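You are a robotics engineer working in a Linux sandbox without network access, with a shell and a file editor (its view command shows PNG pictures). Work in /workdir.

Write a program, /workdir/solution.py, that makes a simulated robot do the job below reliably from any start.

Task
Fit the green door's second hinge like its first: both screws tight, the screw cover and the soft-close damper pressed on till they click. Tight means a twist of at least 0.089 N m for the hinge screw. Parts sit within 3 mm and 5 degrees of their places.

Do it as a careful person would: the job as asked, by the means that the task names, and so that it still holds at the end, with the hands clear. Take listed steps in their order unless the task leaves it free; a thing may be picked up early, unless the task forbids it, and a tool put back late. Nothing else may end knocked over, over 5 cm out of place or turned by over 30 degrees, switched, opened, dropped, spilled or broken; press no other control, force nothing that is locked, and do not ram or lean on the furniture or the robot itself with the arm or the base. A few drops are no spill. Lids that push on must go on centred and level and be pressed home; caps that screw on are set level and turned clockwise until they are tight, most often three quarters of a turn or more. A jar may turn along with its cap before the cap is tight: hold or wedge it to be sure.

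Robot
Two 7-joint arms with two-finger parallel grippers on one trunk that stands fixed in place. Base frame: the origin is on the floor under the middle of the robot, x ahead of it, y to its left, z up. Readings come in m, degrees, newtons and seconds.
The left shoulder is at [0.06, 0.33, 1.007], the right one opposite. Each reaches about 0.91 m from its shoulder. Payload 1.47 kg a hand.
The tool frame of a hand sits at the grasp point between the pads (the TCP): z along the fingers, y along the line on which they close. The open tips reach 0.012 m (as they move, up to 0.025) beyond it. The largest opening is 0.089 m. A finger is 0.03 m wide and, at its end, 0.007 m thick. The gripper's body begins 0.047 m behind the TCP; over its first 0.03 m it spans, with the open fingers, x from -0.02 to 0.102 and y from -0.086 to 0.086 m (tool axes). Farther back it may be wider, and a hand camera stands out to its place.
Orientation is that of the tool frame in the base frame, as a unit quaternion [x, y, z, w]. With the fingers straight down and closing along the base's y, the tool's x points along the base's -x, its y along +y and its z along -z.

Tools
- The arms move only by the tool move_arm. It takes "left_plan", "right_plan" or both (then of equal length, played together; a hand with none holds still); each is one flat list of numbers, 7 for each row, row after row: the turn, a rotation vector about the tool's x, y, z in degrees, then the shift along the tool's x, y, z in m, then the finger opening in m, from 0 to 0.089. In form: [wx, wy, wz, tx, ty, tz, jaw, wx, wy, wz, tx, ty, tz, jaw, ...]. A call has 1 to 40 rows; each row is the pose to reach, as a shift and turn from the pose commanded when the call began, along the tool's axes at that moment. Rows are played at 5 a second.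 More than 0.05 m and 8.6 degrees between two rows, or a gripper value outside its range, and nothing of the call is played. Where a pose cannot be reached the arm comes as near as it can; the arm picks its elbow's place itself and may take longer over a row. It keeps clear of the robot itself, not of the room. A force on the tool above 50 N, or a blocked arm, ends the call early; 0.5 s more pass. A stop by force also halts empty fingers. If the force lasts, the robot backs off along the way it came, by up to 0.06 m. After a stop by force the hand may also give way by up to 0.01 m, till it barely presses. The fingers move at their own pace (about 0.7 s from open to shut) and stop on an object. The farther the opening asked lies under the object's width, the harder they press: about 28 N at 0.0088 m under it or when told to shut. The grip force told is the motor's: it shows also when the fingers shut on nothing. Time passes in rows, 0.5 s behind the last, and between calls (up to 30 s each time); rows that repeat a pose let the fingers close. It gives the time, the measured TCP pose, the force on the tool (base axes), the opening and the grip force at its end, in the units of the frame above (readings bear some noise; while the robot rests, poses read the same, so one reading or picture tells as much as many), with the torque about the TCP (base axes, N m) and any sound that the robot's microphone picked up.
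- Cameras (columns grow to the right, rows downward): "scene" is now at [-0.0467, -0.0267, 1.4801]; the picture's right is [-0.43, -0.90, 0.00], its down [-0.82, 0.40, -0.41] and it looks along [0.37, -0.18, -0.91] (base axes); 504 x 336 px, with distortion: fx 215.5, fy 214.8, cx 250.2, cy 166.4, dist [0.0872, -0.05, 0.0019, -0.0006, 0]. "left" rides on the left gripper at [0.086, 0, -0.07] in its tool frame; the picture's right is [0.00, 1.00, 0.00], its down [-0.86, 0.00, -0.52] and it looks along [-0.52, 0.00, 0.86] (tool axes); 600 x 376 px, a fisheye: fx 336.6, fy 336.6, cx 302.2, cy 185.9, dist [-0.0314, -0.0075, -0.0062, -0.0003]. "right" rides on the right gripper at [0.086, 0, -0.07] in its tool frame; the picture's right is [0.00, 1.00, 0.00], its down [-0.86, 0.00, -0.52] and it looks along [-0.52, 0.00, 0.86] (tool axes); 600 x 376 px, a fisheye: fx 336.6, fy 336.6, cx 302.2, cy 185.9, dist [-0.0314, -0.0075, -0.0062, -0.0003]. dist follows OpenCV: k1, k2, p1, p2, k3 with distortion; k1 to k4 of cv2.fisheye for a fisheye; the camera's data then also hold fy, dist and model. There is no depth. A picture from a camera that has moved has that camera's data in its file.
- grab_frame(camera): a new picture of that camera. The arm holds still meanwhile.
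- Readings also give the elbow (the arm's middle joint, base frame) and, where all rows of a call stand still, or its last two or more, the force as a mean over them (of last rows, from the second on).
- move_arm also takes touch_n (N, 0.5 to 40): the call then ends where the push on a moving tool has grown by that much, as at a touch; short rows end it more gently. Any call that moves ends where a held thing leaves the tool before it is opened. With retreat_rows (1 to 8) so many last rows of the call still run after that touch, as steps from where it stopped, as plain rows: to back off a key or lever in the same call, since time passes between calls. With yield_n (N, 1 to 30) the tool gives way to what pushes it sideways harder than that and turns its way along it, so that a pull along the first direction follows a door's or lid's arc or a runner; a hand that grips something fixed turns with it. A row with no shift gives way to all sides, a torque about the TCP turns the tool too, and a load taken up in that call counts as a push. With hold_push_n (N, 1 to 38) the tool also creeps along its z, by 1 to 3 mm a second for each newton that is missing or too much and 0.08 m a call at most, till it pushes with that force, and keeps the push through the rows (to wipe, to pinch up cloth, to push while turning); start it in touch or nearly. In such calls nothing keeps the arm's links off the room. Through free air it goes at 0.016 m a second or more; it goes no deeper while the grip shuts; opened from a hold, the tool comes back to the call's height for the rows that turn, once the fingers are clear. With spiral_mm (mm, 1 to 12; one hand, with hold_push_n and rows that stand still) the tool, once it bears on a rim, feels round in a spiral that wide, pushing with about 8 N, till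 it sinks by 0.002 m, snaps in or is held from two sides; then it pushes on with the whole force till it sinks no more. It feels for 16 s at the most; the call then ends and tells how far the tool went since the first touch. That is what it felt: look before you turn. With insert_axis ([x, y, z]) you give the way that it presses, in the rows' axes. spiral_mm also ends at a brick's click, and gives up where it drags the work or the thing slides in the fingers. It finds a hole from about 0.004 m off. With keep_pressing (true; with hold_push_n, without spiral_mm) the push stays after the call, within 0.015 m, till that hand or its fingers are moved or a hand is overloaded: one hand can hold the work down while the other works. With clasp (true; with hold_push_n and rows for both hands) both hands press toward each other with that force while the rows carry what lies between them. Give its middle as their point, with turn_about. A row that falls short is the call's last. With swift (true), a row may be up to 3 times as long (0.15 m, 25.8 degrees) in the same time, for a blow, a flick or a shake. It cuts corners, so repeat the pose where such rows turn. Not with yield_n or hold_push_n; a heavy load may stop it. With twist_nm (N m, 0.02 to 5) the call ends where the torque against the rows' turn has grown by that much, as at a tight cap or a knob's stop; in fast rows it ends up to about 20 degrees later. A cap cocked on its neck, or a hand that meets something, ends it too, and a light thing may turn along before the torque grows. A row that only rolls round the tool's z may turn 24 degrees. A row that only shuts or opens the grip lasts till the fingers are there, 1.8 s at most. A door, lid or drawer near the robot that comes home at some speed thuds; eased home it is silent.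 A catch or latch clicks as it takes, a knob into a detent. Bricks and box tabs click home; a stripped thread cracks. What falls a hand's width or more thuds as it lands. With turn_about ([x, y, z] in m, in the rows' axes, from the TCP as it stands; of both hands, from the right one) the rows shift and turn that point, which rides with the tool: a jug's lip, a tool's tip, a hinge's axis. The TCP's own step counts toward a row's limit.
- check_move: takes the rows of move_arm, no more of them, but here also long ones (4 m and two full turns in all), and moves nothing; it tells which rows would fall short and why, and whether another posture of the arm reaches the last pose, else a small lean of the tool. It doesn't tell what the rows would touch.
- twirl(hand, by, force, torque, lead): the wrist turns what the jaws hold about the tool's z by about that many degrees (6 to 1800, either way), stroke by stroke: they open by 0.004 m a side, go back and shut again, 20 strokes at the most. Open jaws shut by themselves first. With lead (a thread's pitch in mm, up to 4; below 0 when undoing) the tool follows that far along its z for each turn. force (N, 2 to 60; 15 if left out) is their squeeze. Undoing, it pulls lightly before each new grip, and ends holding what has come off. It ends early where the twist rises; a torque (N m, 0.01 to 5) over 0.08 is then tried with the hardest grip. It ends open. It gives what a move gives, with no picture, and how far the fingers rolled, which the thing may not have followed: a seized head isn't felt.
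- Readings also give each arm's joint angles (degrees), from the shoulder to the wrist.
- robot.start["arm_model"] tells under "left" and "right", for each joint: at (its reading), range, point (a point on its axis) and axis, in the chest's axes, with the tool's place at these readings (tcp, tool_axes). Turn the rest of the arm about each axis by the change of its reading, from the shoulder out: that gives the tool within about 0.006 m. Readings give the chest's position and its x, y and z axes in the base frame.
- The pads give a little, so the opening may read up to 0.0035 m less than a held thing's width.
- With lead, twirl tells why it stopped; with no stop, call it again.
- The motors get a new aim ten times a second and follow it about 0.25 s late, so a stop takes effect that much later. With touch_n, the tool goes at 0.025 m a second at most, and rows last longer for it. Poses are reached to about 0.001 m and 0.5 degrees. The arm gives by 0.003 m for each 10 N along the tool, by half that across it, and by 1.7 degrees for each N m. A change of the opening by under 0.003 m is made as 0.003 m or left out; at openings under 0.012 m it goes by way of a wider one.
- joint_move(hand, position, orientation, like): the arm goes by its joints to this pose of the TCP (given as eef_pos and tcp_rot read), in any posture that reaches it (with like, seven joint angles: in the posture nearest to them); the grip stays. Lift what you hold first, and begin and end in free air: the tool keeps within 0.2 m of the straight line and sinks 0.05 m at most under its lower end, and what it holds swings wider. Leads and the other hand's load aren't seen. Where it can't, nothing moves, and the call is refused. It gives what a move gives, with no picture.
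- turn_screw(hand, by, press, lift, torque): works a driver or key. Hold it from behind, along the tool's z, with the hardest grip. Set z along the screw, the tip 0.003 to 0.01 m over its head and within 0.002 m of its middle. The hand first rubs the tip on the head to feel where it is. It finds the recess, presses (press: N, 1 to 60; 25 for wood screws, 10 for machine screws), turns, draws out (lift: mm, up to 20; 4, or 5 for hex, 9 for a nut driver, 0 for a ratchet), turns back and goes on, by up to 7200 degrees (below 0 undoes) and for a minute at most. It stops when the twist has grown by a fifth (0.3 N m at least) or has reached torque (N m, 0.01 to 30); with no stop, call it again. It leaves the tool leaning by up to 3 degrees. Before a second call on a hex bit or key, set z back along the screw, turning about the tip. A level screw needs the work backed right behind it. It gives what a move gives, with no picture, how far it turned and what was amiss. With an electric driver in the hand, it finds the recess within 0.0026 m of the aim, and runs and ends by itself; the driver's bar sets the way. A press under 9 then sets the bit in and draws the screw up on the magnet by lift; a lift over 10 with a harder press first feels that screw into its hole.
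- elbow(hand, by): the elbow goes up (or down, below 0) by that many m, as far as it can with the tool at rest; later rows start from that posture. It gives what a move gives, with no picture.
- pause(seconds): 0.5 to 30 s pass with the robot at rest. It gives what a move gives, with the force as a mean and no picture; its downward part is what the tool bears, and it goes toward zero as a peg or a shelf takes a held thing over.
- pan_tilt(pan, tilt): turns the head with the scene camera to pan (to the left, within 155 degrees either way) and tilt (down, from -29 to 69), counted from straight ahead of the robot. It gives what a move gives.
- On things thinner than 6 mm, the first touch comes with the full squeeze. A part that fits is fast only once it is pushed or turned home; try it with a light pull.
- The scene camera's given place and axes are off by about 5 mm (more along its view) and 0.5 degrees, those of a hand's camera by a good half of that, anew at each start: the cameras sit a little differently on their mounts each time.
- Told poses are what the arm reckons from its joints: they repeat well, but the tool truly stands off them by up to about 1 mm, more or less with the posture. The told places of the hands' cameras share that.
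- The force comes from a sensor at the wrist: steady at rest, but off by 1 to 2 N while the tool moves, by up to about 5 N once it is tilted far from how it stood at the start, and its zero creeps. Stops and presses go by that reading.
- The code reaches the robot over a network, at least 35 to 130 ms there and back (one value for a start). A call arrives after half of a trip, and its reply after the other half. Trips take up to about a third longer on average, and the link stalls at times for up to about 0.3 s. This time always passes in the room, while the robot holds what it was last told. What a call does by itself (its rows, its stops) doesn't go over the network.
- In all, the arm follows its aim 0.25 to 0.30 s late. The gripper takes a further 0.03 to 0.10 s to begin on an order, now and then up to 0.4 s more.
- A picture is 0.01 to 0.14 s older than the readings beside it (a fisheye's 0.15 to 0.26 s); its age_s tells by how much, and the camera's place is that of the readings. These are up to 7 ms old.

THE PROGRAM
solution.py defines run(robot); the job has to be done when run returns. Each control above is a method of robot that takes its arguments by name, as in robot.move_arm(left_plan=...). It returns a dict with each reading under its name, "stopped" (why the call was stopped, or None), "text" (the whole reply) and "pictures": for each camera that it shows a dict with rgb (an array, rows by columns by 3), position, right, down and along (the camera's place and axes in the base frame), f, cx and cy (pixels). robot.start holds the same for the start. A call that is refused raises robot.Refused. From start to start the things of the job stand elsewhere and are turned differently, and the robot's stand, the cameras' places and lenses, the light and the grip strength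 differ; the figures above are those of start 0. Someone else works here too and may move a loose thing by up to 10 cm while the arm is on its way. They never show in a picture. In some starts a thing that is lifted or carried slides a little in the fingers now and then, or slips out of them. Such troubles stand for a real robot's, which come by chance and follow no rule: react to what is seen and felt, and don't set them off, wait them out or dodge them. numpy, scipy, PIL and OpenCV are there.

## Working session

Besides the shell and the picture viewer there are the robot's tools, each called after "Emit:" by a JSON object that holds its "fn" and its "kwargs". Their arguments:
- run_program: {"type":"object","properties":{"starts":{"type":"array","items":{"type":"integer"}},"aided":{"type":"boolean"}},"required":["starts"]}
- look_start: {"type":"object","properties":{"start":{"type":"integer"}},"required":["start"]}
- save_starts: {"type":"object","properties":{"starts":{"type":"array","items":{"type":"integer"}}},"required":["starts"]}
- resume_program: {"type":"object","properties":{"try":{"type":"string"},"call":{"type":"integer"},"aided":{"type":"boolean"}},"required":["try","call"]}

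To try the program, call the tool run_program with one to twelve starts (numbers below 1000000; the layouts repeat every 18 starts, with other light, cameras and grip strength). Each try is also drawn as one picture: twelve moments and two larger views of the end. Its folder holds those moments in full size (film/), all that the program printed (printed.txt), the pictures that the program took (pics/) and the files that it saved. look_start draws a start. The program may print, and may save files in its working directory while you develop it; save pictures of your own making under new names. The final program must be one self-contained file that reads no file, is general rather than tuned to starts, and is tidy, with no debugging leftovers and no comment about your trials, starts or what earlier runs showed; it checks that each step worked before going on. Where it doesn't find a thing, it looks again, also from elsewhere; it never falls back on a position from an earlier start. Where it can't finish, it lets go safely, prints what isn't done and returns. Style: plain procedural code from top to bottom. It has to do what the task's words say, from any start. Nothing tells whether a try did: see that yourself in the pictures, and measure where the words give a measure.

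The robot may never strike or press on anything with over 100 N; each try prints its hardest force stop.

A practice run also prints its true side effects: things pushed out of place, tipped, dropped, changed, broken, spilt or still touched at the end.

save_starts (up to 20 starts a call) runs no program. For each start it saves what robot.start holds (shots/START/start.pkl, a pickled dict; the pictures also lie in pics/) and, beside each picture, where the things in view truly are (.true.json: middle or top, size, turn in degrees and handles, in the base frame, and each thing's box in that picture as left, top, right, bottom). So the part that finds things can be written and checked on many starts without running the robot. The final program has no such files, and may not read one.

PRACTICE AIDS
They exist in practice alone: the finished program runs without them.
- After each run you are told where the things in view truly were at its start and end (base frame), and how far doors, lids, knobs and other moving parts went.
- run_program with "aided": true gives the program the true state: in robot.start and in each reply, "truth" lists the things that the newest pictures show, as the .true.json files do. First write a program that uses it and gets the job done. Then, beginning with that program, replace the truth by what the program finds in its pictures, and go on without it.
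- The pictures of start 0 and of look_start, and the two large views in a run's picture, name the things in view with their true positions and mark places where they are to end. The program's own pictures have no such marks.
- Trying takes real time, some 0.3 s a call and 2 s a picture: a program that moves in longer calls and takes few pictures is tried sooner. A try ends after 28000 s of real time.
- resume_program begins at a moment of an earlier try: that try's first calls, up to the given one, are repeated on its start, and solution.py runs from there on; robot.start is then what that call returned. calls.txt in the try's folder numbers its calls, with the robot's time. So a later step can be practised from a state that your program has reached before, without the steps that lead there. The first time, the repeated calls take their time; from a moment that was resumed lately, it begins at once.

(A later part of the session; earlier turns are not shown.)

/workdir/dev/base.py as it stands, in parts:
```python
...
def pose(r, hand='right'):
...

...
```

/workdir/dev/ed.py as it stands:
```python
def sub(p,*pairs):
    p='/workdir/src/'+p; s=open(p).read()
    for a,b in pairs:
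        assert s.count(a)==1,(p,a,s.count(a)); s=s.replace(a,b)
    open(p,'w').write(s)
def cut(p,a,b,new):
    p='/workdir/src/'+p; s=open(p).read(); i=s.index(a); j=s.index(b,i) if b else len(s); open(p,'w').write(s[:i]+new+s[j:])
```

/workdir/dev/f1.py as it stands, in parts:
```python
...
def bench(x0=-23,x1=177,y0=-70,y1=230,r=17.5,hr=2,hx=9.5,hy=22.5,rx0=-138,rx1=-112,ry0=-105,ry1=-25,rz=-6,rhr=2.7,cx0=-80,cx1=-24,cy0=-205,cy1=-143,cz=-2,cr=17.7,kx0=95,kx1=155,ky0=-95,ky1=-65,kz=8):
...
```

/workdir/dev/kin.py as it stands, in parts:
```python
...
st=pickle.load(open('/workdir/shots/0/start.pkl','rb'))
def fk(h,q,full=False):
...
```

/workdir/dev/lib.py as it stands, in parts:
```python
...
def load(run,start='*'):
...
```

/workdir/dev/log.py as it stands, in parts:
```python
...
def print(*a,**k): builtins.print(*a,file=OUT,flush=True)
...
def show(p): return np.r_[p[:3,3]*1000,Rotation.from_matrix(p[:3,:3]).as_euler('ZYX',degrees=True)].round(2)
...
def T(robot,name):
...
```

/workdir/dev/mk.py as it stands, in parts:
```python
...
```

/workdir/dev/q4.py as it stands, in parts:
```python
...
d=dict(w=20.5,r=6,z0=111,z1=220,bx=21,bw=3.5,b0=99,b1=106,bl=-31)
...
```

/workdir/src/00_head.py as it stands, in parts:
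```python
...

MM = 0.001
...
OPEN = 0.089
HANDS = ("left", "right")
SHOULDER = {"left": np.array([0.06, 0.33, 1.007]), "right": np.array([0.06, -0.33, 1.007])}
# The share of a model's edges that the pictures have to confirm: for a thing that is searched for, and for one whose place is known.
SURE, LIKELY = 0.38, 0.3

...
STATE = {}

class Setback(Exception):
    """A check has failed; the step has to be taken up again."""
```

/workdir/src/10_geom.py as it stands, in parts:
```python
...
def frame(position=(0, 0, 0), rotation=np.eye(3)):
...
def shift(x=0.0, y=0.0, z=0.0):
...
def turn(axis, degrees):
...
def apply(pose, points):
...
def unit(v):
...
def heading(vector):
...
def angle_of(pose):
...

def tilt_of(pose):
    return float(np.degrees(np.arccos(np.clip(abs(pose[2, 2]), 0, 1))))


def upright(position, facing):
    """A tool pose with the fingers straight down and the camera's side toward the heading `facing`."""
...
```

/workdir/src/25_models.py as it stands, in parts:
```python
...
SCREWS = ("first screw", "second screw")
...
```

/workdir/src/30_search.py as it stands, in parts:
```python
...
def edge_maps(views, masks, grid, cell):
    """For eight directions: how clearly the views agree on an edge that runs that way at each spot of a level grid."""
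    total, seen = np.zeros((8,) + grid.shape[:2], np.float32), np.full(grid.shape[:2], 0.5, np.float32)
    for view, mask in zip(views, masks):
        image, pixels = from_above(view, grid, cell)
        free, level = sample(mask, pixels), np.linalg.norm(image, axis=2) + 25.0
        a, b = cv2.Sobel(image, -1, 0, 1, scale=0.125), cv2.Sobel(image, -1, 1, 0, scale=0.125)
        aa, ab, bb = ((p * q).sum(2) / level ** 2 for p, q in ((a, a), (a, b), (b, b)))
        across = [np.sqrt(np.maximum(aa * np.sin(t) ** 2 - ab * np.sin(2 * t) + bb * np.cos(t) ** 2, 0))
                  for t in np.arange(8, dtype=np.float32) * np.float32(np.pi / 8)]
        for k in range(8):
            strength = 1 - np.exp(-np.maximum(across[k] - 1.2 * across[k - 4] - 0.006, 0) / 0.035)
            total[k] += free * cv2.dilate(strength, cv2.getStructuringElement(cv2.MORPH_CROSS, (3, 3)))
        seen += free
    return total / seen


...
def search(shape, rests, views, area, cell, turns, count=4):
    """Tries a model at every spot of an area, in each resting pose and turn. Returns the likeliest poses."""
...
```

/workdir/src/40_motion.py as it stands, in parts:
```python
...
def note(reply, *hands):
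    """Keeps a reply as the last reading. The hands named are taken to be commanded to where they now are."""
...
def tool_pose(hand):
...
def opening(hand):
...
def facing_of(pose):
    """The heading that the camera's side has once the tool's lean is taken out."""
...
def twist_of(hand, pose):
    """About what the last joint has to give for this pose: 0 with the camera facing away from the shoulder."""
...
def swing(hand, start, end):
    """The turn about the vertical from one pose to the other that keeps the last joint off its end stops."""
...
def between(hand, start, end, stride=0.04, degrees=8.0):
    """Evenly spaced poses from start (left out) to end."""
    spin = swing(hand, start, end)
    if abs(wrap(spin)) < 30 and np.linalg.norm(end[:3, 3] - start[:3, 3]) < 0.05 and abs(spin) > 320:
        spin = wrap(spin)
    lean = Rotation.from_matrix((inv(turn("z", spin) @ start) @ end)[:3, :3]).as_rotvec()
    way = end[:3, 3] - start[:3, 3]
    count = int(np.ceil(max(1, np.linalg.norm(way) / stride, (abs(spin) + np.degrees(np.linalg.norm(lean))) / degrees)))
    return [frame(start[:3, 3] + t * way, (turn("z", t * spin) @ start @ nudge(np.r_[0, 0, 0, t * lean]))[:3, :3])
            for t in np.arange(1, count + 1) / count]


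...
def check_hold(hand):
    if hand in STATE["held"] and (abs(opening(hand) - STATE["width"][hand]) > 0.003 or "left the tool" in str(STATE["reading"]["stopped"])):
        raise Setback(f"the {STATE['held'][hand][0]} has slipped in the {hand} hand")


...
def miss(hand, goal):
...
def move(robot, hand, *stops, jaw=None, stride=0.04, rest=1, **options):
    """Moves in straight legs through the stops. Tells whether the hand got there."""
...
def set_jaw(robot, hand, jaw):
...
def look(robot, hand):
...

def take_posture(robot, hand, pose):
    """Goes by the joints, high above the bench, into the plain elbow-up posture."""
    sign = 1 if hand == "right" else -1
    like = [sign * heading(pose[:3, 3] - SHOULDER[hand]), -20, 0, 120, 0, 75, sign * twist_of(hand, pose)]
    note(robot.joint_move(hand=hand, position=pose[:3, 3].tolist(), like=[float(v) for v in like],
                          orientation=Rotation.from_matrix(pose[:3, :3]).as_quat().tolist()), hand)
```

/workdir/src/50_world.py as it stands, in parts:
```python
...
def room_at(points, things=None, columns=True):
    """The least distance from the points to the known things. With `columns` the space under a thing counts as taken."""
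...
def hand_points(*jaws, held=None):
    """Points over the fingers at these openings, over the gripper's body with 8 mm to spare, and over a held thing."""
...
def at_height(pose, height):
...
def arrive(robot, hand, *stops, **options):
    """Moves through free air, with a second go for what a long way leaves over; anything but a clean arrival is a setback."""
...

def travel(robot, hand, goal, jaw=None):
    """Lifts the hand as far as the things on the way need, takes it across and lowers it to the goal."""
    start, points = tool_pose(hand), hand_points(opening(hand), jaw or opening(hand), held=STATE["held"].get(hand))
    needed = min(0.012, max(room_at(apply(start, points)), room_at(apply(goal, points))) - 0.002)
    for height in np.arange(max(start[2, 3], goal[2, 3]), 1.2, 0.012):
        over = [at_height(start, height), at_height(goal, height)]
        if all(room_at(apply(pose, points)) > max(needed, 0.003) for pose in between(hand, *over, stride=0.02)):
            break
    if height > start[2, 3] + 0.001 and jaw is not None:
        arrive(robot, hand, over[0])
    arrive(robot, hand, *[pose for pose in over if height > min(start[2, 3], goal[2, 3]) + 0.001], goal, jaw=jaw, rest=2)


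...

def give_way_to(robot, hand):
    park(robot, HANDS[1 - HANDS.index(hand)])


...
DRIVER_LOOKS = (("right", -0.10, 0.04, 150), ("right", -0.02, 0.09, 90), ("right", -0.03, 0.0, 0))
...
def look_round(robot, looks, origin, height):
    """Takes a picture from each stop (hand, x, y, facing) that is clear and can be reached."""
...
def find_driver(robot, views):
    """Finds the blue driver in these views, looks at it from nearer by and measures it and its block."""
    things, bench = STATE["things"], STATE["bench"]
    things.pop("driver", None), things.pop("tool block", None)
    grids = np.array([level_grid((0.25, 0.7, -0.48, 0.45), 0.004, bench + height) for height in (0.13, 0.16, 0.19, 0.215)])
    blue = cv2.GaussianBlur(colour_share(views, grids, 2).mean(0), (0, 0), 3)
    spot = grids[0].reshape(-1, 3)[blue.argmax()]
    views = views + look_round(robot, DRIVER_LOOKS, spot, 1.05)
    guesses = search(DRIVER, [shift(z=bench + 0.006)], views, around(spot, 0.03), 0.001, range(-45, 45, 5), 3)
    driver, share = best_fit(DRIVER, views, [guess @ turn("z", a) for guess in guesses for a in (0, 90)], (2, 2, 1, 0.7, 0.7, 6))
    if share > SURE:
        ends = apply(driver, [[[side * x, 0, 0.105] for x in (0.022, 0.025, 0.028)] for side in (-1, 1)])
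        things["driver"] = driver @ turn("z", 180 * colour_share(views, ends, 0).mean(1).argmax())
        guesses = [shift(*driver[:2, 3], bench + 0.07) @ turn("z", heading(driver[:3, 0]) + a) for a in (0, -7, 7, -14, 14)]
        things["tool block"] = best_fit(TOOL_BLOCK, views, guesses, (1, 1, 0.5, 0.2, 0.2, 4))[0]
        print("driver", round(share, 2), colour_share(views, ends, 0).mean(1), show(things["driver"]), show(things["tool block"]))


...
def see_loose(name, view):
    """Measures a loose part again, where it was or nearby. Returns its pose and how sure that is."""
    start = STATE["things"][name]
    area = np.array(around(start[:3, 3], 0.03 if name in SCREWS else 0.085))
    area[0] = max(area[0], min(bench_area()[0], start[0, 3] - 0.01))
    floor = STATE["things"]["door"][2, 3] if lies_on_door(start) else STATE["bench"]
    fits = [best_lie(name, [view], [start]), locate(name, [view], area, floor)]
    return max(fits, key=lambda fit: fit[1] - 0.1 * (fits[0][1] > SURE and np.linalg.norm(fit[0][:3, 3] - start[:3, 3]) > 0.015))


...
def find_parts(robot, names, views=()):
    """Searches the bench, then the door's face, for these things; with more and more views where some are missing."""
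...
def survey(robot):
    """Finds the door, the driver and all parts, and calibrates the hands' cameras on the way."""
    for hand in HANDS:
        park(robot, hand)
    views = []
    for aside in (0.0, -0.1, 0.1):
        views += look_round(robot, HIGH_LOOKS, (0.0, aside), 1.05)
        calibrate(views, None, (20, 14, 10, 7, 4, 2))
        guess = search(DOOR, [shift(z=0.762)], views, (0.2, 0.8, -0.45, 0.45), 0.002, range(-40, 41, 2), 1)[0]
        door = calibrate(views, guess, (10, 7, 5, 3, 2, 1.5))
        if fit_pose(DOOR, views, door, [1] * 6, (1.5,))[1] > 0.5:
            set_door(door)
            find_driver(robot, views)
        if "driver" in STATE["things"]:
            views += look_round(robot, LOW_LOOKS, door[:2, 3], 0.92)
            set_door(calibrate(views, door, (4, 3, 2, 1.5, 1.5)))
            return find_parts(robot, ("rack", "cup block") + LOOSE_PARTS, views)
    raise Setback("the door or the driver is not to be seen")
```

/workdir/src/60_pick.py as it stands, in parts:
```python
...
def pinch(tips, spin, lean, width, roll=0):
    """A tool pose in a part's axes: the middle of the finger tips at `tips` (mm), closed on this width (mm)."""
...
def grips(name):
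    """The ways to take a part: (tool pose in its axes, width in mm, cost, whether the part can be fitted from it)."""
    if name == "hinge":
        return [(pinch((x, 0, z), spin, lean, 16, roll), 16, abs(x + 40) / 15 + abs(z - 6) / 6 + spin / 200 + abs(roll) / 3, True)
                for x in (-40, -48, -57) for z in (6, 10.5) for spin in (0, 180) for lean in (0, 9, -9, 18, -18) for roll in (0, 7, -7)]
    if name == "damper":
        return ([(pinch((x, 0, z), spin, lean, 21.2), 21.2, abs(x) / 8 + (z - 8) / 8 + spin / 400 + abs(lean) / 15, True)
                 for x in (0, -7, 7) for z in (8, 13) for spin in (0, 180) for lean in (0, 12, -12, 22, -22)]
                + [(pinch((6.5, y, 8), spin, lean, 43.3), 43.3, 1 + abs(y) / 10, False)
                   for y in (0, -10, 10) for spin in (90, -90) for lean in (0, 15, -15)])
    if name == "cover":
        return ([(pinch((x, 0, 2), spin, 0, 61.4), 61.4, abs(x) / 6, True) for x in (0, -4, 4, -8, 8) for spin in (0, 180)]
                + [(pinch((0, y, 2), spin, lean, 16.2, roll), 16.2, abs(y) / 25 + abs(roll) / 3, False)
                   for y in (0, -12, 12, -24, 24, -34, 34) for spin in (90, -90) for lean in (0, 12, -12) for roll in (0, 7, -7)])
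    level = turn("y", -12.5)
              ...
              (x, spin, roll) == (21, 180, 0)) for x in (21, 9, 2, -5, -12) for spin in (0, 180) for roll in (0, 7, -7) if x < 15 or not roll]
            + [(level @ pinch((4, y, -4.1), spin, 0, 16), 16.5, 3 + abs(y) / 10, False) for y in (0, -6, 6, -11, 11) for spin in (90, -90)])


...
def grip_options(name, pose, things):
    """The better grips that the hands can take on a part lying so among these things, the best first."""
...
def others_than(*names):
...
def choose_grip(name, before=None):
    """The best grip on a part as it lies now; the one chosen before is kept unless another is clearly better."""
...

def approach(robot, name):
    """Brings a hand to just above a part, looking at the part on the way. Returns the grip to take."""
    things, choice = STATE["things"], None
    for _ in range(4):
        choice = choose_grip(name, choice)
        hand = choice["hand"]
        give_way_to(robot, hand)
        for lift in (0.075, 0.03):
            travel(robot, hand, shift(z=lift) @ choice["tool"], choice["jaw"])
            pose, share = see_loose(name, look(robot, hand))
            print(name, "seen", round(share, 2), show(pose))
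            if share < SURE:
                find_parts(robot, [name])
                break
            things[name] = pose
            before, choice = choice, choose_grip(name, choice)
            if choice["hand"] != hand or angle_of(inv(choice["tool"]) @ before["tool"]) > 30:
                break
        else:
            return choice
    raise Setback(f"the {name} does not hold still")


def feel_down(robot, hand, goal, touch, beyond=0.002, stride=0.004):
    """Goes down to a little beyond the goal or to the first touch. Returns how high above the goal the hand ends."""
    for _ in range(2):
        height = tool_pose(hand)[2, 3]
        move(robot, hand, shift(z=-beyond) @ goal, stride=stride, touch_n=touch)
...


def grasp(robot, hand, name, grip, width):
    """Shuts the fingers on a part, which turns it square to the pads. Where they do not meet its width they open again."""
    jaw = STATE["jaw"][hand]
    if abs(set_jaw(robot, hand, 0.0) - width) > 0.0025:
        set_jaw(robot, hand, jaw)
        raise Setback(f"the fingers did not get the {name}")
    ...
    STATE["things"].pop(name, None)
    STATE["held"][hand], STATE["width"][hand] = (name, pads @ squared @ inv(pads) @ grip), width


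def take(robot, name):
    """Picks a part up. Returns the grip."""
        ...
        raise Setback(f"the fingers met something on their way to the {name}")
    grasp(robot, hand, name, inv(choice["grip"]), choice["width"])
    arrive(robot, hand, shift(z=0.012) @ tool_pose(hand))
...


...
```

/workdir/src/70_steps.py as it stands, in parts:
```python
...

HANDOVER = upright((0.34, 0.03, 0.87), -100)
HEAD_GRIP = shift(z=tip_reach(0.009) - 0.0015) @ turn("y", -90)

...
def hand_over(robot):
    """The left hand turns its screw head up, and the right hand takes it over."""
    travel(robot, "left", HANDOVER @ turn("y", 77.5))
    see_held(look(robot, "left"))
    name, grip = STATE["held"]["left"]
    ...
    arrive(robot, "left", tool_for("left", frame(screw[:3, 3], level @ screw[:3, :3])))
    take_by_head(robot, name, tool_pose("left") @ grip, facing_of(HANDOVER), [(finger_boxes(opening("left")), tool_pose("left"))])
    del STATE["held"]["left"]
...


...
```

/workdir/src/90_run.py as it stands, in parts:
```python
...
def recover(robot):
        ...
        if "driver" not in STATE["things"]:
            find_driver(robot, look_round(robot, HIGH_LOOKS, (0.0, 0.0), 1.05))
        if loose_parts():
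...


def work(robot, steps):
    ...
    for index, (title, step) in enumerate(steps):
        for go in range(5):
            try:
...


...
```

```bash
cd /workdir/dev && cat > k2.py <<'E'
from lib import *
import kin
from kin import fk,st
Rot=Rotation
def FK(h,q):
    P,R=fk(h,q); return frame(P,R)
def jac(h,q):
    m=st['arm_model'][h]; R=np.eye(3); t=np.zeros(3); pts=[]; ax=[]
    for a,p,q0,qi in zip(m['axis'],m['point'],m['at'],q):
        a=np.array(a);p=np.array(p); pts.append(R@p+t+[0,0,1.007]); ax.append(R@a)
        Ri=Rot.from_rotvec(a/np.linalg.norm(a)*np.radians(qi-q0)).as_matrix(); t=t+R@(p-Ri@p); R=R@Ri
    P=R@np.array(m['tcp'])+t+[0,0,1.007]
    return np.array([np.r_[np.cross(a,P-p),a] for a,p in zip(ax,pts)]).T,pts
def follow(h,q,poses):
    q=np.array(q,float); out=[]
    for g in poses:
        for _ in range(6):
            c=FK(h,q); e=np.r_[g[:3,3]-c[:3,3],Rot.from_matrix(g[:3,:3]@c[:3,:3].T).as_rotvec()]
            J,_=jac(h,q); q=q+np.degrees(J.T@np.linalg.solve(J@J.T+1e-5*np.eye(6),e))
        out.append(q.copy())
    return out
def path(h,*stops):
    p=[stops[0]]
    for s in stops[1:]: p+=between(h,p[-1],s,.01,2)
    return p[1:]
if __name__=='__main__':
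    q=[-46,-40,1,129,0,91,-1]; a=upright((.25,-.52,1.1),-45)
    for y in np.arange(-.48,-.28,.04):
        b=upright((.25+(y+.52)*.25,y,1.1),-45+(y+.52)*92); q=follow('right',q,path('right',a,b))[-1]; a=b; print(q.round(0),jac('right',q)[1][3].round(2))
    H=HANDOVER@turn('y',77.5)
    for p,f in (((.3,-.14,.778),10),((.3,-.14,.778),-150),((.3,-.14,.778),90),((.28,.2,.778),-150),((.28,.2,.778),0),((.28,.2,.778),120),((.33,0.,.778),100),((.33,0.,.778),160)):
        a=upright((.25,.52,1.1),45); g=upright(p,f)
        q=follow('left',[-45,-40,0,130,0,91,0],path('left',a,at_height(g,1.1),g))[-1]
        Q=follow('left',q,path('left',g,at_height(g,.87),H)); R=follow('left',Q[-1],path('left',H,H@shift(z=-.17)))
        print(p,f,q.round(0),Q[-1].round(0),R[-1].round(0))
E
python3 k2.py
```

```text
[-44. -44.   4. 131.   3.  93.   1.] [-0.06 -0.21  1.25]
[-41. -47.   8. 133.   6.  94.   2.] [-0.07 -0.21  1.24]
[-38. -49.  11. 133.   9.  95.   4.] [-0.08 -0.21  1.24]
[-36. -50.  15. 133.  12.  96.   6.] [-0.09 -0.21  1.23]
[-33. -50.  20. 132.  15.  97.   8.] [-0.09 -0.21  1.23]
(0.3, -0.14, 0.778) 10 [-56. -64. 105. 110.  69.  68.  32.] [ -89.  -47.  101.  150.  109.  118. -153.] [-119.  -51.   96.  139.   80.  134. -168.]
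(0.3, -0.14, 0.778) -150 [ 26.  34.  39. 113. -31.  43. -66.] [ -64.   50.   79.  151.   61.   33. -147.] [ -94.   37.   79.  146.   39.   65. -136.]
(0.3, -0.14, 0.778) 90 [-53. -90.  88. 109.  89.  92. 108.] [ -73. -116.  111.  155.  211.  149.  -81.] [-118. -110.  100.  146.  218.  185.  -72.]
(0.28, 0.2, 0.778) -150 [  28.  -17.    3.  172.    2.   25. -121.] [  31.   11.  -17.  148.   91.   80. -159.] [  15.   10.  -32.  142.   64.   95. -156.]
(0.28, 0.2, 0.778) 0 [-24. -32.  68. 168.  53.  38.  -6.] [ -12.   12.   27.  148.   87.   72. -158.] [ -28.    9.   12.  143.   60.   90. -154.]
(0.28, 0.2, 0.778) 120 [-40. -98.  86. 164.  88.  99.  96.] [ -60. -139.  121.  151.  240.  132.  -61.] [-104. -161.  103.  139.  279.  138.  -39.]
(0.33, 0.0, 0.778) 100 [-50. -86.  89. 131.  86.  89.  99.] [ -75. -111.  109.  155.  201.  152.  -89.] [-118. -109.   98.  148.  205.  185.  -83.]
(0.33, 0.0, 0.778) 160 [  35.   12.   15.  138.   -6.   30. -145.] [   9.   11.    5.  148.   89.   76. -159.] [  -6.    9.  -10.  142.   62.   92. -155.]
```

```bash
cd /workdir/dev; cat > k3.py <<'E'
from k2 import *
import sys
def planar(h,pose):
    sign=1 if h=='right' else -1
    q=np.array([sign*heading(pose[:3,3]-SHOULDER[h]),-20,0,120,0,75,sign*twist_of(h,pose)],float)
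    for _ in range(30):
        c=FK(h,q); e=np.r_[pose[:3,3]-c[:3,3],Rot.from_matrix(pose[:3,:3]@c[:3,:3].T).as_rotvec()]
        J,_=jac(h,q); J[:,2]=0; q=q+.6*np.degrees(J.T@np.linalg.solve(J@J.T+1e-5*np.eye(6),e))
    return q
def at(h,p,tw,z=.778):
    return upright((*p,z),heading(np.r_[p,0]-SHOULDER[h])-tw)
def pth(h,*stops):
    p=[stops[0]]
    for s in stops[1:]: p+=between(h,p[-1],s,.02,5)
    return p[1:]
if __name__=='__main__':
    H=HANDOVER@turn('y',77.5)
    for p in ((.26,-.18),(.38,-.1),(.25,.05),(.33,0.),(.26,.2),(.4,.25)):
        for tw in (-155,-80,0,155):
            g=at('left',p,tw); q=planar('left',g)
            Q=follow('left',q,pth('left',g,at_height(g,.87),H)); R=follow('left',Q[-1],pth('left',H,H@shift(z=-.17)))
            A=np.array(Q+R)
            print(p,tw,q.round(0).astype(int),Q[-1].round(0).astype(int),R[-1].round(0).astype(int),'j7min',A[:,6].min().round(),'e',jac('left',Q[-1])[1][3].round(2))
E
python3 k3.py
```

```text
(0.26, -0.18) -155 [ 69  30   0 110   0  40 155] [  53   14  -39  148 -267   85  202] [  36   14  -54  142 -294  101  202] j7min 113.0 e [0.15 0.26 1.28]
(0.26, -0.18) -80 [ 69  30   0 110   0  40  80] [  52   14  -38  148 -267   85  201] [  35   14  -53  142 -294  100  202] j7min 73.0 e [0.15 0.26 1.28]
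(0.26, -0.18) 0 [ 69  30   0 110   0  40   0] [  32   11  -18  148   91   80 -159] [  16   10  -33  142   64   96 -156] j7min -159.0 e [0.16 0.29 1.28]
(0.26, -0.18) 155 [  69   30    0  110    0   40 -155] [  29   11  -16  148   90   80 -159] [  14   10  -31  142   63   95 -156] j7min -159.0 e [0.16 0.29 1.28]
(0.38, -0.1) -155 [ 53  28   0 113   0  39 155] [  45   13  -31  148 -268   83  201] [  29   12  -46  142 -295   98  203] j7min 113.0 e [0.16 0.27 1.28]
(0.38, -0.1) -80 [ 53  28   0 113   0  39  80] [  41   12  -27  148 -269   82  201] [  25   11  -42  142 -296   97  203] j7min 72.0 e [0.16 0.28 1.28]
(0.38, -0.1) 0 [ 53  28   0 113   0  39   0] [  25   11  -11  148   90   79 -159] [  10    9  -26  142   63   94 -156] j7min -159.0 e [0.16 0.29 1.28]
(0.38, -0.1) 155 [  53   28    0  113    0   39 -155] [  22   11   -8  148   90   78 -159] [   7    9  -23  142   63   94 -156] j7min -159.0 e [0.16 0.3  1.28]
(0.25, 0.05) -155 [ 56  -1   0 156   0  25 155] [  59   15  -46  148 -266   87  202] [  42   17  -60  141 -293  103  201] j7min 115.0 e [0.15 0.25 1.28]
(0.25, 0.05) -80 [ 56  -1   0 156   0  25  80] [-125  -59  136  133  -72 -113    9] [-141  -66  122  130  -96 -128   -4] j7min -4.0 e [0.24 0.13 1.13]
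(0.25, 0.05) 0 [ 56  -1   0 156   0  25   0] [ 107  -80 -106  156   -3   16 -102] [  78  -75  -98  149   -2   53 -102] j7min -102.0 e [0.2  0.59 1.04]
(0.25, 0.05) 155 [  56   -1    0  156    0   25 -155] [  32   11  -18  148   91   80 -159] [  16   10  -33  142   64   96 -156] j7min -159.0 e [0.16 0.29 1.28]
(0.33, 0.0) -155 [ 51  12   0 138   0  30 155] [  50   13  -36  148 -268   84  201] [  34   14  -51  142 -294  100  202] j7min 115.0 e [0.15 0.27 1.28]
(0.33, 0.0) -80 [ 51  12   0 138   0  30  80] [  62   16  -49  148 -266   88  202] [  44   18  -62  141 -292  104  200] j7min 75.0 e [0.15 0.25 1.28]
(0.33, 0.0) 0 [ 51  12   0 138   0  30   0] [ 130  -24 -115  149   80   57 -157] [ 109  -14 -124  144   55   82 -149] j7min -157.0 e [0.19 0.41 1.26]
(0.33, 0.0) 155 [  51   12    0  138    0   30 -155] [  25   11  -11  148   90   79 -159] [  10   10  -26  142   63   95 -156] j7min -159.0 e [0.16 0.29 1.28]
(0.26, 0.2) -155 [ 33 -21   0 175   0  26 155] [  55   14  -41  148 -267   85  202] [  38   15  -56  142 -294  101  202] j7min 112.0 e [0.15 0.26 1.28]
(0.26, 0.2) -80 [ 33 -21   0 175   0  26  80] [ -24   50   31  133 -107  -56    8] [ -35   42   19  125 -127  -75   20] j7min -17.0 e [0.3  0.41 1.16]
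(0.26, 0.2) 0 [ 33 -21   0 175   0  26   0] [ 107  -82 -107  156   -8   16  -98] [ 78 -78 -99 149  -6  53 -99] j7min -99.0 e [0.19 0.59 1.03]
(0.26, 0.2) 155 [  33  -21    0  175    0   26 -155] [  25   11  -12  148   90   79 -159] [  10   10  -27  142   63   95 -156] j7min -159.0 e [0.16 0.29 1.28]
(0.4, 0.25) -155 [ 13   0   0 154   0  26 155] [  39   12  -25  148 -269   82  201] [  23   11  -40  142 -296   97  203] j7min 114.0 e [0.16 0.28 1.28]
(0.4, 0.25) -80 [ 13   0   0 154   0  26  80] [-129  -55  140  133  -75 -109    7] [-145  -60  126  130  -99 -122   -3] j7min -3.0 e [0.25 0.15 1.14]
(0.4, 0.25) 0 [ 13   0   0 154   0  26   0] [ 108  -79 -105  156    1   16 -104] [  78  -73  -98  149    0   53 -104] j7min -104.0 e [0.2  0.59 1.05]
(0.4, 0.25) 155 [  13    0    0  154    0   26 -155] [  12   11    2  148   89   77 -159] [  -4    9  -13  142   62   93 -155] j7min -159.0 e [0.16 0.31 1.28]
```

```bash
cd /workdir/dev && cat > k4.py <<'E'
from k3 import *
H=HANDOVER@turn('y',77.5); ends=[]
for p in ((.26,-.18),(.38,-.1),(.25,.05),(.33,0.),(.26,.2),(.4,.25)):
    for tw in (-155,-80,0,155):
        g=at('left',p,tw); q=planar('left',g)
        S=follow('left',q,pth('left',g,at_height(g,.87),HANDOVER))
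        Q=follow('left',S[-1],pth('left',HANDOVER,H)); R=follow('left',Q[-1],pth('left',H,H@shift(z=-.17)))
        A=np.array(S+Q+R)
        print(p,tw,S[-1].round(0).astype(int),Q[-1].round(0).astype(int),R[-1].round(0).astype(int),'j7min',A[:,6].min().round(),'j6min',A[:,5].min().round(),'e',jac('left',Q[-1])[1][3].round(2))
# right: handover -> hole
for hole in ((.424,-.078),(.474,-.178),(.424,.02)):
    a=upright((.335,.006,.93),-100); b=upright((*hole,.8),100); q=planar('right',a)
    print(q.round(0),follow('right',q,pth('right',a,at_height(b,.93),b))[-1].round(0),planar('right',b).round(0))
E
python3 k4.py
```

```text
(0.26, -0.18) -155 [ 44  -3   3 138   0  45 -53] [  39   12  -25  148   91   81 -159] [  23   11  -40  142   64   97 -157] j7min -159.0 j6min 34.0 e [0.16 0.28 1.28]
(0.26, -0.18) -80 [ 49  -3  -2 138   0  45 -53] [  44   12  -30  148   92   83 -159] [  28   12  -45  142   65   98 -157] j7min -159.0 j6min 33.0 e [0.16 0.27 1.28]
(0.26, -0.18) 0 [ 54  -3  -7 138  -1  45 -53] [  50   13  -36  148   92   84 -159] [  33   13  -51  142   66  100 -158] j7min -159.0 j6min 33.0 e [0.15 0.27 1.28]
(0.26, -0.18) 155 [ 65  -3 -18 138  -1  45 -52] [  63   16  -50  148   94   88 -158] [  45   19  -63  141   68  105 -160] j7min -160.0 j6min 32.0 e [0.15 0.25 1.28]
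(0.38, -0.1) -155 [ 36  -3  11 138   1  45 -54] [  31   11  -17  148   91   80 -159] [  15   10  -32  142   64   95 -156] j7min -159.0 j6min 34.0 e [0.16 0.29 1.28]
(0.38, -0.1) -80 [ 41  -3   6 138   0  45 -53] [  36   12  -22  148   91   81 -159] [  20   11  -37  142   64   96 -157] j7min -159.0 j6min 34.0 e [0.16 0.28 1.28]
(0.38, -0.1) 0 [ 46  -3   1 138   0  45 -53] [  41   12  -27  148   91   82 -159] [  25   12  -42  142   65   97 -157] j7min -159.0 j6min 34.0 e [0.16 0.28 1.28]
(0.38, -0.1) 155 [ 57  -3 -10 138  -1  45 -52] [  53   14  -40  148   93   85 -158] [  37   15  -54  142   66  101 -158] j7min -158.0 j6min 33.0 e [0.15 0.26 1.28]
(0.25, 0.05) -155 [ 72  -3 -25 138  -2  45 -51] [  73   21  -60  149   97   93 -158] [  52   25  -70  141   71  110 -162] j7min -162.0 j6min 29.0 e [0.14 0.22 1.27]
(0.25, 0.05) -80 [ 64  -3 -17 138  -1  45 -52] [  63   16  -49  148   94   88 -158] [  45   18  -63  141   68  104 -160] j7min -160.0 j6min 29.0 e [0.15 0.25 1.28]
(0.25, 0.05) 0 [ 57  -3 -10 138  -1  45 -52] [  53   14  -39  148   93   85 -158] [  36   14  -54  142   66  101 -158] j7min -158.0 j6min 29.0 e [0.15 0.26 1.28]
(0.25, 0.05) 155 [ 42  -3   5 138   0  45 -53] [  36   12  -22  148   91   81 -159] [  20   11  -37  142   64   96 -157] j7min -159.0 j6min 29.0 e [0.16 0.28 1.28]
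(0.33, 0.0) -155 [ 52  -3  -5 138   0  45 -53] [  48   13  -34  148   92   84 -159] [  32   13  -49  142   65   99 -158] j7min -159.0 j6min 33.0 e [0.15 0.27 1.28]
(0.33, 0.0) -80 [ 51  -3  -4 138   0  45 -53] [  46   13  -33  148   92   83 -159] [  30   13  -47  142   65   99 -157] j7min -159.0 j6min 33.0 e [0.16 0.27 1.28]
(0.33, 0.0) 0 [ 50  -3  -3 138   0  45 -53] [  45   13  -31  148   92   83 -159] [  29   12  -46  142   65   98 -157] j7min -159.0 j6min 33.0 e [0.16 0.27 1.28]
(0.33, 0.0) 155 [ 47  -3   0 138   0  45 -53] [  42   12  -28  148   92   82 -159] [  26   12  -43  142   65   98 -157] j7min -159.0 j6min 33.0 e [0.16 0.28 1.28]
(0.26, 0.2) -155 [ 80  -4 -33 138  -3  45 -51] [ 120  -39 -105  150   71   43 -153] [  91  -27 -106  145   47   72 -142] j7min -153.0 j6min 28.0 e [0.2  0.47 1.23]
(0.26, 0.2) -80 [ 65  -3 -18 138  -1  45 -52] [  63   16  -50  148   94   88 -158] [  45   19  -63  141   68  105 -160] j7min -160.0 j6min 32.0 e [0.15 0.24 1.28]
(0.26, 0.2) 0 [ 50  -3  -3 138   0  45 -53] [  45   13  -32  148   92   83 -159] [  29   12  -47  142   65   98 -157] j7min -159.0 j6min 32.0 e [0.16 0.27 1.28]
(0.26, 0.2) 155 [ 21  -3  26 138   2  45 -55] [  16   11   -2  148   89   77 -159] [   0    9  -17  142   62   93 -155] j7min -159.0 j6min 32.0 e [0.16 0.3  1.28]
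(0.4, 0.25) -155 [ 52  -3  -5 138   0  45 -53] [  47   13  -33  148   92   83 -159] [  31   13  -48  142   65   99 -158] j7min -159.0 j6min 30.0 e [0.15 0.27 1.28]
(0.4, 0.25) -80 [ 44  -3   3 138   0  45 -53] [  39   12  -25  148   91   81 -159] [  23   11  -40  142   64   97 -157] j7min -159.0 j6min 30.0 e [0.16 0.28 1.28]
(0.4, 0.25) 0 [ 36  -3  11 138   1  45 -54] [  30   11  -16  148   91   80 -159] [  15   10  -31  142   63   95 -156] j7min -159.0 j6min 30.0 e [0.16 0.29 1.28]
(0.4, 0.25) 155 [ 19  -4  28 138   2  45 -55] [  14   11    0  148   89   77 -159] [  -1    9  -15  142   62   93 -155] j7min -159.0 j6min 30.0 e [0.16 0.3  1.28]
[ 51.  -4.   0. 128.  -0.  56. 151.] [ 49.  12. -15. 134.   5.  35. -69.] [ 35.  11.   0. 134.  -0.  35. -65.]
[ 51.  -4.   0. 128.  -0.  56. 151.] [ 46.  12. -25. 134.   9.  35. -86.] [ 20.  11.   0. 135.  -0.  35. -80.]
[ 51.  -4.   0. 128.  -0.  56. 151.] [ 44.  21.  -0. 120.   0.  39. -56.] [ 44.  21.   0. 120.  -0.  39. -56.]
```

```bash
cd /workdir && cat > dev/st.py <<'E'
"""st.py RUN [starts]: one line of key figures per start"""
import sys,glob,re
import numpy as np
for f in sorted(glob.glob('/workdir/runs/%03d_start*/trace.txt'%int(sys.argv[1])),key=lambda f:int(re.search(r'start(\d+)',f)[1])):
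    s=re.search(r'start(\d+)',f)[1]
    if sys.argv[2:] and s not in sys.argv[2:]: continue
    out=[];pk=[];ex=9;fm=0
    for l in open(f):
        w=l.split()
        if not w: continue
        if pk and w[0] not in('peck',) and not l.startswith(('#',' ')): out.append('pk%d(%s)'%(len(pk),pk[-1])); pk=[]
        m=re.search(r' e\[\s*(-?\d+)\s+(-?\d+)',l)
        if m and int(m[2])<0 and int(m[2])>-30: ex=min(ex,int(m[1]))
        if l.startswith('== step'): out.append('|%s'%w[2])
        elif w[0]=='peck': pk.append(w[3])
        elif w[0]=='pull': out.append('pull%.1f'%float(w[1]))
        elif w[0]=='tip': out.append('tip%.1f'%(float(w[1])*1000))
        elif l.startswith('first touch'): out.append('SPIRAL%.1f'%(float(w[2])*1000))
        elif w[0]=='rests': out.append('rest%.1f'%(float(w[1])*1000))
        elif w[0]=='twist': out.append('tw%.2f'%float(w[1]))
        elif w[0]=='held':
            sh=float(re.search(r' (\d\.\d+) \[',l)[1]); v=np.array(re.search(r'\[(.*)\]',l)[1].split(),float)
            if sh<.42 or np.abs(v[:3]).max()>1.5: out.append('held(%s %.2f %.1f)'%(w[1],sh,np.abs(v[:3]).max()))
        elif w[0] in('fixed','offered','final'):
            sh=float(re.search(r' (\d\.\d+) \[',l)[1])
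            if sh<.42: out.append('%s(%s %.2f)'%(w[0],w[1],sh))
        elif 'snap' in l: out.append('snap')
        elif 'thud' in l: out.append('THUD')
        elif 'leant' in l: out.append('LEANT')
        elif 'out of reach' in l and l.startswith(' '): out.append('SHORT')
        elif re.match(r'(start|seat|tighten|put|press|look|find|clear|take) the',l): out.append('!'+l.split(': ',1)[1].strip()[:46]+'!')
        elif l.startswith(('Done','Not done','Traceback')): out.append(l[:8].strip())
    print(s,' '.join(out)[:700],'ex',ex)
E
python3 dev/st.py 38 0 1 2 3 5 6 10 7 8
```

```text
0 |0 |1 |2 pk1(0.5) |3 pk1(0.2) pull5.5 |4 pk1(0.1) pull5.5 |5 tip3.1 |6 tip3.2 |7 pk1(0.6) |8 rest1.8 snap |9 rest2.2 snap |10 Done: th ex 9
1 |0 |1 |2 pk1(0.2) |3 pk1(0.4) pull5.8 |4 pk1(0.4) pull5.8 |5 tip2.5 |6 tip2.7 |7 pk1(-0.2) |8 rest1.7 snap |9 rest2.0 snap |10 Done: th ex 9
2 |0 |1 |2 pk2(-0.6) |3 pk1(0.5) pull2.6 |4 pk1(0.1) pull5.6 |5 tip2.2 |6 tip2.4 |7 pk1(-0.5) |8 rest0.9 snap |9 rest1.9 snap |10 Done: th ex 9
3 |0 |1 |2 pk1(-0.1) |3 pk1(0.7) pull2.6 |4 !the second screw has slipped in the left hand! |4 pk1(0.2) pull5.8 |5 tip2.7 |6 tip2.4 |7 pk1(0.3) |8 rest2.0 snap |9 rest2.2 snap |10 Done: th ex 9
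5 |0 |1 |2 pk2(0.5) |3 SHORT THUD !the first screw has slipped in the left hand! |3 pk1(0.6) pull5.4 |4 held(second 0.71 3.4) pk1(0.4) pull2.9 |5 tip2.3 |6 tip1.9 |7 pk1(1.1) |8 held(cover 0.56 2.2) SPIRAL4.7 rest2.3 snap |9 SPIRAL2.8 snap rest1.5 |10 Done: th ex 9
6 |0 |1 |2 pk1(0.8) |3 pk1(0.7) pull5.7 |4 !the second screw has slipped in the left hand! |4 !the fingers did not get the second screw! |4 pk1(1.5) pull4.8 |5 tip3.5 |6 tip3.4 |7 pk1(0.7) |8 rest2.4 snap |9 rest2.6 snap |10 Done: th ex 9
7 |0 |1 |2 pk2(-1.0) |3 pk1(0.5) pull5.9 |4 SHORT SHORT !the left hand did not get there: out of reach! SHORT SHORT !the left hand did not get there: out of reach! SHORT SHORT !the left hand did not get there: out of reach! SHORT SHORT !the left hand did not get there: out of reach! SHORT SHORT !the left hand did not get there: out of reach! SHORT SHORT !the left hand did not get there: out of reach! SHORT SHORT !the left hand did not get there: out of reach! SHORT SHORT !the left hand did not get there: out of reach! SHORT SHORT !the left hand did not get there: out of reach! SHORT SHORT !the left hand did not get there: out of reach! Not done ex 9
8 |0 |1 |2 pk1(0.2) |3 pk1(0.2) pull5.8 |4 SHORT SHORT !the left hand did not get there: out of reach! SHORT SHORT !the left hand did not get there: out of reach! SHORT SHORT !the left hand did not get there: out of reach! SHORT SHORT !the left hand did not get there: out of reach! SHORT SHORT !the left hand did not get there: out of reach! SHORT SHORT !the left hand did not get there: out of reach! SHORT SHORT !the left hand did not get there: out of reach! SHORT SHORT !the left hand did not get there: out of reach! SHORT SHORT !the left hand did not get there: out of reach! SHORT SHORT !the left hand did not get there: out of reach!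 Not done ex 9
10 |0 |1 |2 pk2(-0.8) |3 pk1(0.3) pull5.8 |4 pk1(0.6) pull5.0 |5 tip2.8 |6 tip2.8 |7 pk1(-0.1) |8 SPIRAL4.7 rest2.3 snap |9 rest1.7 snap |10 Done: th ex 9
```

```bash
cd /workdir/dev && python3 - <<'E'
from ed import *
cut('40_motion.py','def take_posture',None,'''def take_posture(robot, hand, pose):
    """Goes by the joints into the plain posture: elbow up, and never swung in behind the trunk."""
    sign = 1 if hand == "right" else -1
    inward = sign * heading(pose[:3, 3] - SHOULDER[hand])
    like = [max(inward, 10), -20, min(inward - 10, 0), 120, 0, 75, sign * twist_of(hand, pose)]
    note(robot.joint_move(hand=hand, position=pose[:3, 3].tolist(), like=[float(v) for v in like],
                          orientation=Rotation.from_matrix(pose[:3, :3]).as_quat().tolist()), hand)
''')
cut('50_world.py','def travel','def give_way_to','''def cruise(robot, hand, goal):
    """Takes an empty hand up and, high above the bench, by its joints to over the goal, or as near as it reaches up there."""
    outward = (goal[:3, 3] - SHOULDER[hand]) * [1, 1, 0]
    over = shift(*unit(outward) * min(0.0, 0.55 - np.linalg.norm(outward))) @ at_height(goal, CRUISE)
    if tool_pose(hand)[2, 3] < CRUISE - 0.01:
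        move(robot, hand, at_height(tool_pose(hand), CRUISE), rest=0)
    try:
        take_posture(robot, hand, over)
    except robot.Refused:
        arrive(robot, hand, over)


def travel(robot, hand, goal, jaw=None):
    """Takes the hand across to the goal at the least height that clears the things on the way."""
    if hand not in STATE["held"] and (miss(hand, goal)[0] > 0.15 or abs(swing(hand, tool_pose(hand), goal)) > 50):
        cruise(robot, hand, goal)
    start, points = tool_pose(hand), hand_points(opening(hand), jaw or opening(hand), held=STATE["held"].get(hand))
    needed = np.clip(max(room_at(apply(start, points)), room_at(apply(goal, points))) - 0.002, 0.003, 0.012)
    for height in np.arange(goal[2, 3], 1.2, 0.012):
        over = [at_height(start, height), at_height(goal, height)]
        way = between(hand, *over, stride=0.02) + between(hand, start, over[0], 0.02) * int(height < start[2, 3])
        if all(room_at(apply(pose, points)) > needed for pose in way):
            break
    if height > start[2, 3] + 0.001 and jaw is not None:
        arrive(robot, hand, over[0])
    stops = [over[0]] * int(abs(height - start[2, 3]) > 0.001) + [over[1]] * int(height > goal[2, 3])
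    arrive(robot, hand, *stops, goal, jaw=jaw, rest=2)


def park(robot, hand):
    """Takes an empty hand up and out to the side."""
    side = np.sign(SHOULDER[hand][1])
    place = upright((0.38, side * 0.56, CRUISE), side * 35)
    if tilt_of(tool_pose(hand)) > 45:
        move(robot, hand, tool_pose(hand) @ shift(z=-0.17))
    if miss(hand, place)[0] > 0.02:
        cruise(robot, hand, place)


''')
sub('00_head.py',('HANDS = ("left", "right")\n','HANDS = ("left", "right")\n# The height of the TCP at which an empty hand passes over everything on the bench.\nCRUISE = 1.05\n'))
sub('50_world.py',("look_round(robot, DRIVER_LOOKS, spot, 1.05)","look_round(robot, DRIVER_LOOKS, spot, CRUISE)"),("(0.0, aside), 1.05)","(0.0, aside), CRUISE)"))
sub('90_run.py',("(0.0, 0.0), 1.05)","(0.0, 0.0), CRUISE)"),("range(5)","range(8)"))
sub('70_steps.py',('HANDOVER = upright((0.34, 0.03, 0.87), -100)\n',''),
 ('''    """The left hand turns its screw head up, and the right hand takes it over."""
    travel(robot, "left", HANDOVER @ turn("y", 77.5))
''','''    """Over the bench between the two hinges, the left hand tilts its screw head up, and the right hand takes it over."""
    place = upright(apply(STATE["things"]["door"], [-0.085, 0.1, 0.108]), -100)
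    travel(robot, "left", place)
    arrive(robot, "left", place @ turn("y", 77.5), rest=2)
'''),("facing_of(HANDOVER)","facing_of(place)"))
sub('40_motion.py',('''    if hand in STATE["held"] and (abs(opening(hand) - STATE["width"][hand]) > 0.003 or "left the tool" in str(STATE["reading"]["stopped"])):
''','''    if hand in STATE["held"] and (abs(opening(hand) - STATE["width"][hand]) > 0.0025 or "left the tool" in str(STATE["reading"]["stopped"])):
'''))
sub('60_pick.py',('''            + [(level @ pinch((4, y, -4.1), spin, 0, 16), 16.5, 3 + abs(y) / 10, False) for y in (0, -6, 6, -11, 11) for spin in (90, -90)])
''','''            + [(level @ pinch((4, 0, abs(roll) / 5 - 4.1), spin, 0, 16, roll) @ shift(x * MM), 16.5, 3 + abs(x) / 10 + abs(roll) / 4 + 2 * (spin % 90 > 0), False)
               for x in (0, -6, 6, -11, 11) for spin in range(0, 360, 18) if spin % 180 for roll in (0, 7, -7)])
'''),
('''def grasp(robot, hand, name, grip, width):
    """Shuts the fingers on a part, which turns it square to the pads. Where they do not meet its width they open again."""
    jaw = STATE["jaw"][hand]
    if abs(set_jaw(robot, hand, 0.0) - width) > 0.0025:
''','''def grasp(robot, hand, name, grip, width, slack=0.0025):
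    """Shuts the fingers on a part, which turns it square to the pads. Where they do not meet its width they open again."""
    jaw = STATE["jaw"][hand]
    if not max(width - slack, 0.003) < set_jaw(robot, hand, 0.0) < width + 0.0025:
'''),("pads @ squared @ inv(pads) @ grip), width","pads @ squared @ inv(pads) @ grip), opening(hand)"),
('''inv(choice["grip"]), choice["width"])''','''inv(choice["grip"]), choice["width"], 0.015 if name in SCREWS else 0.0025)'''))
cut('60_pick.py','def approach','def feel_down','''def approach(robot, name):
    """Brings a hand to just above a part, looking at the part on the way. Returns the grip to take."""
    things, choice, confirmed = STATE["things"], None, False
    for _ in range(4):
        choice = choose_grip(name, choice)
        hand = choice["hand"]
        give_way_to(robot, hand)
        for lift in (0.075, 0.03):
            travel(robot, hand, shift(z=lift) @ choice["tool"], choice["jaw"])
            known, (pose, share) = things[name], see_loose(name, look(robot, hand))
            print(name, "seen", round(share, 2), show(pose))
            if share > SURE or (share > 0.2 and apart(pose, known) < 0.002):
                things[name] = pose
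            elif not confirmed:
                # Either it is gone or this view of it is poor: views from elsewhere settle that.
                find_parts(robot, [name])
                confirmed = apart(things[name], known) < 0.003
                break
            before, choice = choice, choose_grip(name, choice)
            if choice["hand"] != hand or angle_of(inv(choice["tool"]) @ before["tool"]) > 30:
                break
        else:
            return choice
    raise Setback(f"the {name} cannot be found steadily")


''')
sub('10_geom.py',('def tilt_of','''def apart(one, other):
    return float(np.linalg.norm(one[:3, 3] - other[:3, 3]))


def tilt_of'''))
sub('50_world.py',("np.linalg.norm(fit[0][:3, 3] - start[:3, 3]) > 0.015","apart(fit[0], start) > 0.015"))
sub('40_motion.py',("np.linalg.norm(end[:3, 3] - start[:3, 3]) < 0.05","apart(start, end) < 0.05"))
E
cat > k5.py <<'E'
from k3 import *
import time
for door in ((.414,-.005),(.414,-.055),(.464,-.155),(.464,-.105),(.464,-.005)):
  U=upright((door[0]-.085,door[1]+.1,.87),-100); H=U@turn('y',77.5); A=[]
  for p in ((.26,-.18),(.38,-.1),(.25,.05),(.26,.2),(.4,.25)):
    for tw in (-155,-60,155):
        g=at('left',p,tw); q=planar('left',g); R_=H@shift(z=-.17)
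        S=follow('left',q,pth('left',g,at_height(g,.87),U,H,R_,at_height(R_,1.05))); A+=S
  A=np.array(A); print(door,A.min(0).round(),A.max(0).round())
V={v['call']:v for v in load(38,4)}; v=V[128]; STATE.update(v['state'])
for n in SCREWS:
    t=time.time(); o=grip_options(n,STATE['things'][n],others_than(n)); print(n,show(STATE['things'][n]),len(o),time.time()-t,[(x['hand'],round(x['cost'],1),x['width'],show(x['tool'])) for x in o[:2]])
E
python3 k5.py; grep -n "parking\|HANDOVER" ../src/*.py
```

```text
(0.414, -0.005) [   3.  -77. -125.  107.  -18.   24. -170.] [114.  34.  26. 175.  88. 132. 155.]
(0.414, -0.055) [   1.  -69. -120.  107.  -11.   17. -164.] [109.  28.  29. 175.  94. 127. 155.]
(0.464, -0.155) [ -24.  -42.  -32.  107.   -7.   29. -155.] [ 71.  28.  35. 175. 101.  94. 155.]
(0.464, -0.105) [ -13.  -42.  -45.  107.   -7.   29. -156.] [ 70.  28.  24. 175.  96.  98. 155.]
(0.464, -0.005) [  -7.  -60. -115.  107.  -13.   29. -163.] [111.  32.  21. 175.  85. 117. 155.]
first screw [281.52 -15.81 744.04 121.75  12.54   0.38] 2 0.07111501693725586 [('left', np.float64(0.6), 0.0046, array([270.6 ,   2.14, 765.07, -58.33,  -0.04, 179.63])), ('left', np.float64(1.0), 0.0046, array([270.6 ,   2.14, 765.07, -58.33,  -0.04, 179.63]))]
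second screw [365.53 -27.72 744.14 -59.52  12.47   0.1 ] 8 4.68932843208313 [('left', np.float64(18.2), 0.0165, array([ 365.15,  -20.44,  765.3 ,  -77.54,    0.01, -179.9 ])), ('right', np.float64(18.2), 0.0165, array([365.15, -20.44, 765.3 , 102.46,  -0.01, 179.9 ]))]
```

```bash
cd /workdir/dev && cat > k5.py <<'E'
from k3 import *
for off,f in (((-.08,.08),-90),((-.08,.08),-95),((-.07,.07),-95)):
 for door in ((.414,-.005),(.414,-.155),(.464,-.005)):
  U=upright((door[0]+off[0],door[1]+off[1],.87),f); H=U@turn('y',77.5); A=[];B=[]
  for p in ((.26,-.18),(.25,.05),(.26,.2)):
    for tw in (-155,155):
        g=at('left',p,tw); q=planar('left',g); R_=H@shift(z=-.17)
        S=follow('left',q,pth('left',g,at_height(g,.87),U,H,R_)); A+=S; B+=follow('left',S[-1],pth('left',R_,at_height(R_,1.05)))
  A=np.array(A);B=np.array(B); print(off,f,door,A.min(0).round(),A.max(0).round(),B[:,6].min().round(),twist_of('right',upright(apply(H,[0,0,.024]),f)).round() if 0 else round(twist_of('right',upright(apply(H,[0,0,.024]),f))))
E
python3 k5.py
```

```text
(-0.08, 0.08) -90 (0.414, -0.005) [   6.  -79. -107.  107.  -13.    7. -162.] [ 97.  28.  27. 175.  99. 103. 155.] -159.0 144
(-0.08, 0.08) -90 (0.414, -0.155) [ -10.  -42.  -39.  107.   -7.   20. -164.] [ 76.  28.  35. 175. 121.  79. 155.] -150.0 130
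(-0.08, 0.08) -90 (0.464, -0.005) [  -4.  -56. -114.  107.  -11.   23. -160.] [116.  28.  21. 175.  97. 106. 155.] -156.0 140
(-0.08, 0.08) -95 (0.414, -0.005) [   5.  -76. -105.  107.  -14.   14. -163.] [103.  28.  26. 175.  91. 107. 155.] -159.0 150
(-0.08, 0.08) -95 (0.414, -0.155) [ -11.  -42.  -37.  107.   -7.   24. -161.] [ 75.  28.  34. 175. 114.  80. 155.] -150.0 135
(-0.08, 0.08) -95 (0.464, -0.005) [  -5.  -42. -110.  107.  -11.   29. -162.] [113.  30.  20. 175.  94. 115. 155.] -159.0 145
(-0.07, 0.07) -95 (0.414, -0.005) [   2.  -73. -125.  107.  -12.   14. -160.] [122.  28.  25. 175.  91. 101. 155.] -155.0 148
(-0.07, 0.07) -95 (0.414, -0.155) [ -17.  -42.  -33.  107.   -8.   23. -161.] [ 75.  28.  39. 175. 114.  80. 155.] -150.0 133
(-0.07, 0.07) -95 (0.464, -0.005) [  -7.  -42.  -64.  107.  -10.   29. -160.] [ 77.  28.  19. 175.  95. 112. 155.] -157.0 143
```

```bash
cd /workdir && sed -i 's/\[-0.085, 0.1, 0.108\]), -100)/[-0.08, 0.08, 0.108]), -95)/' src/70_steps.py && python3 dev/mk.py
```

```text
(no output)
```

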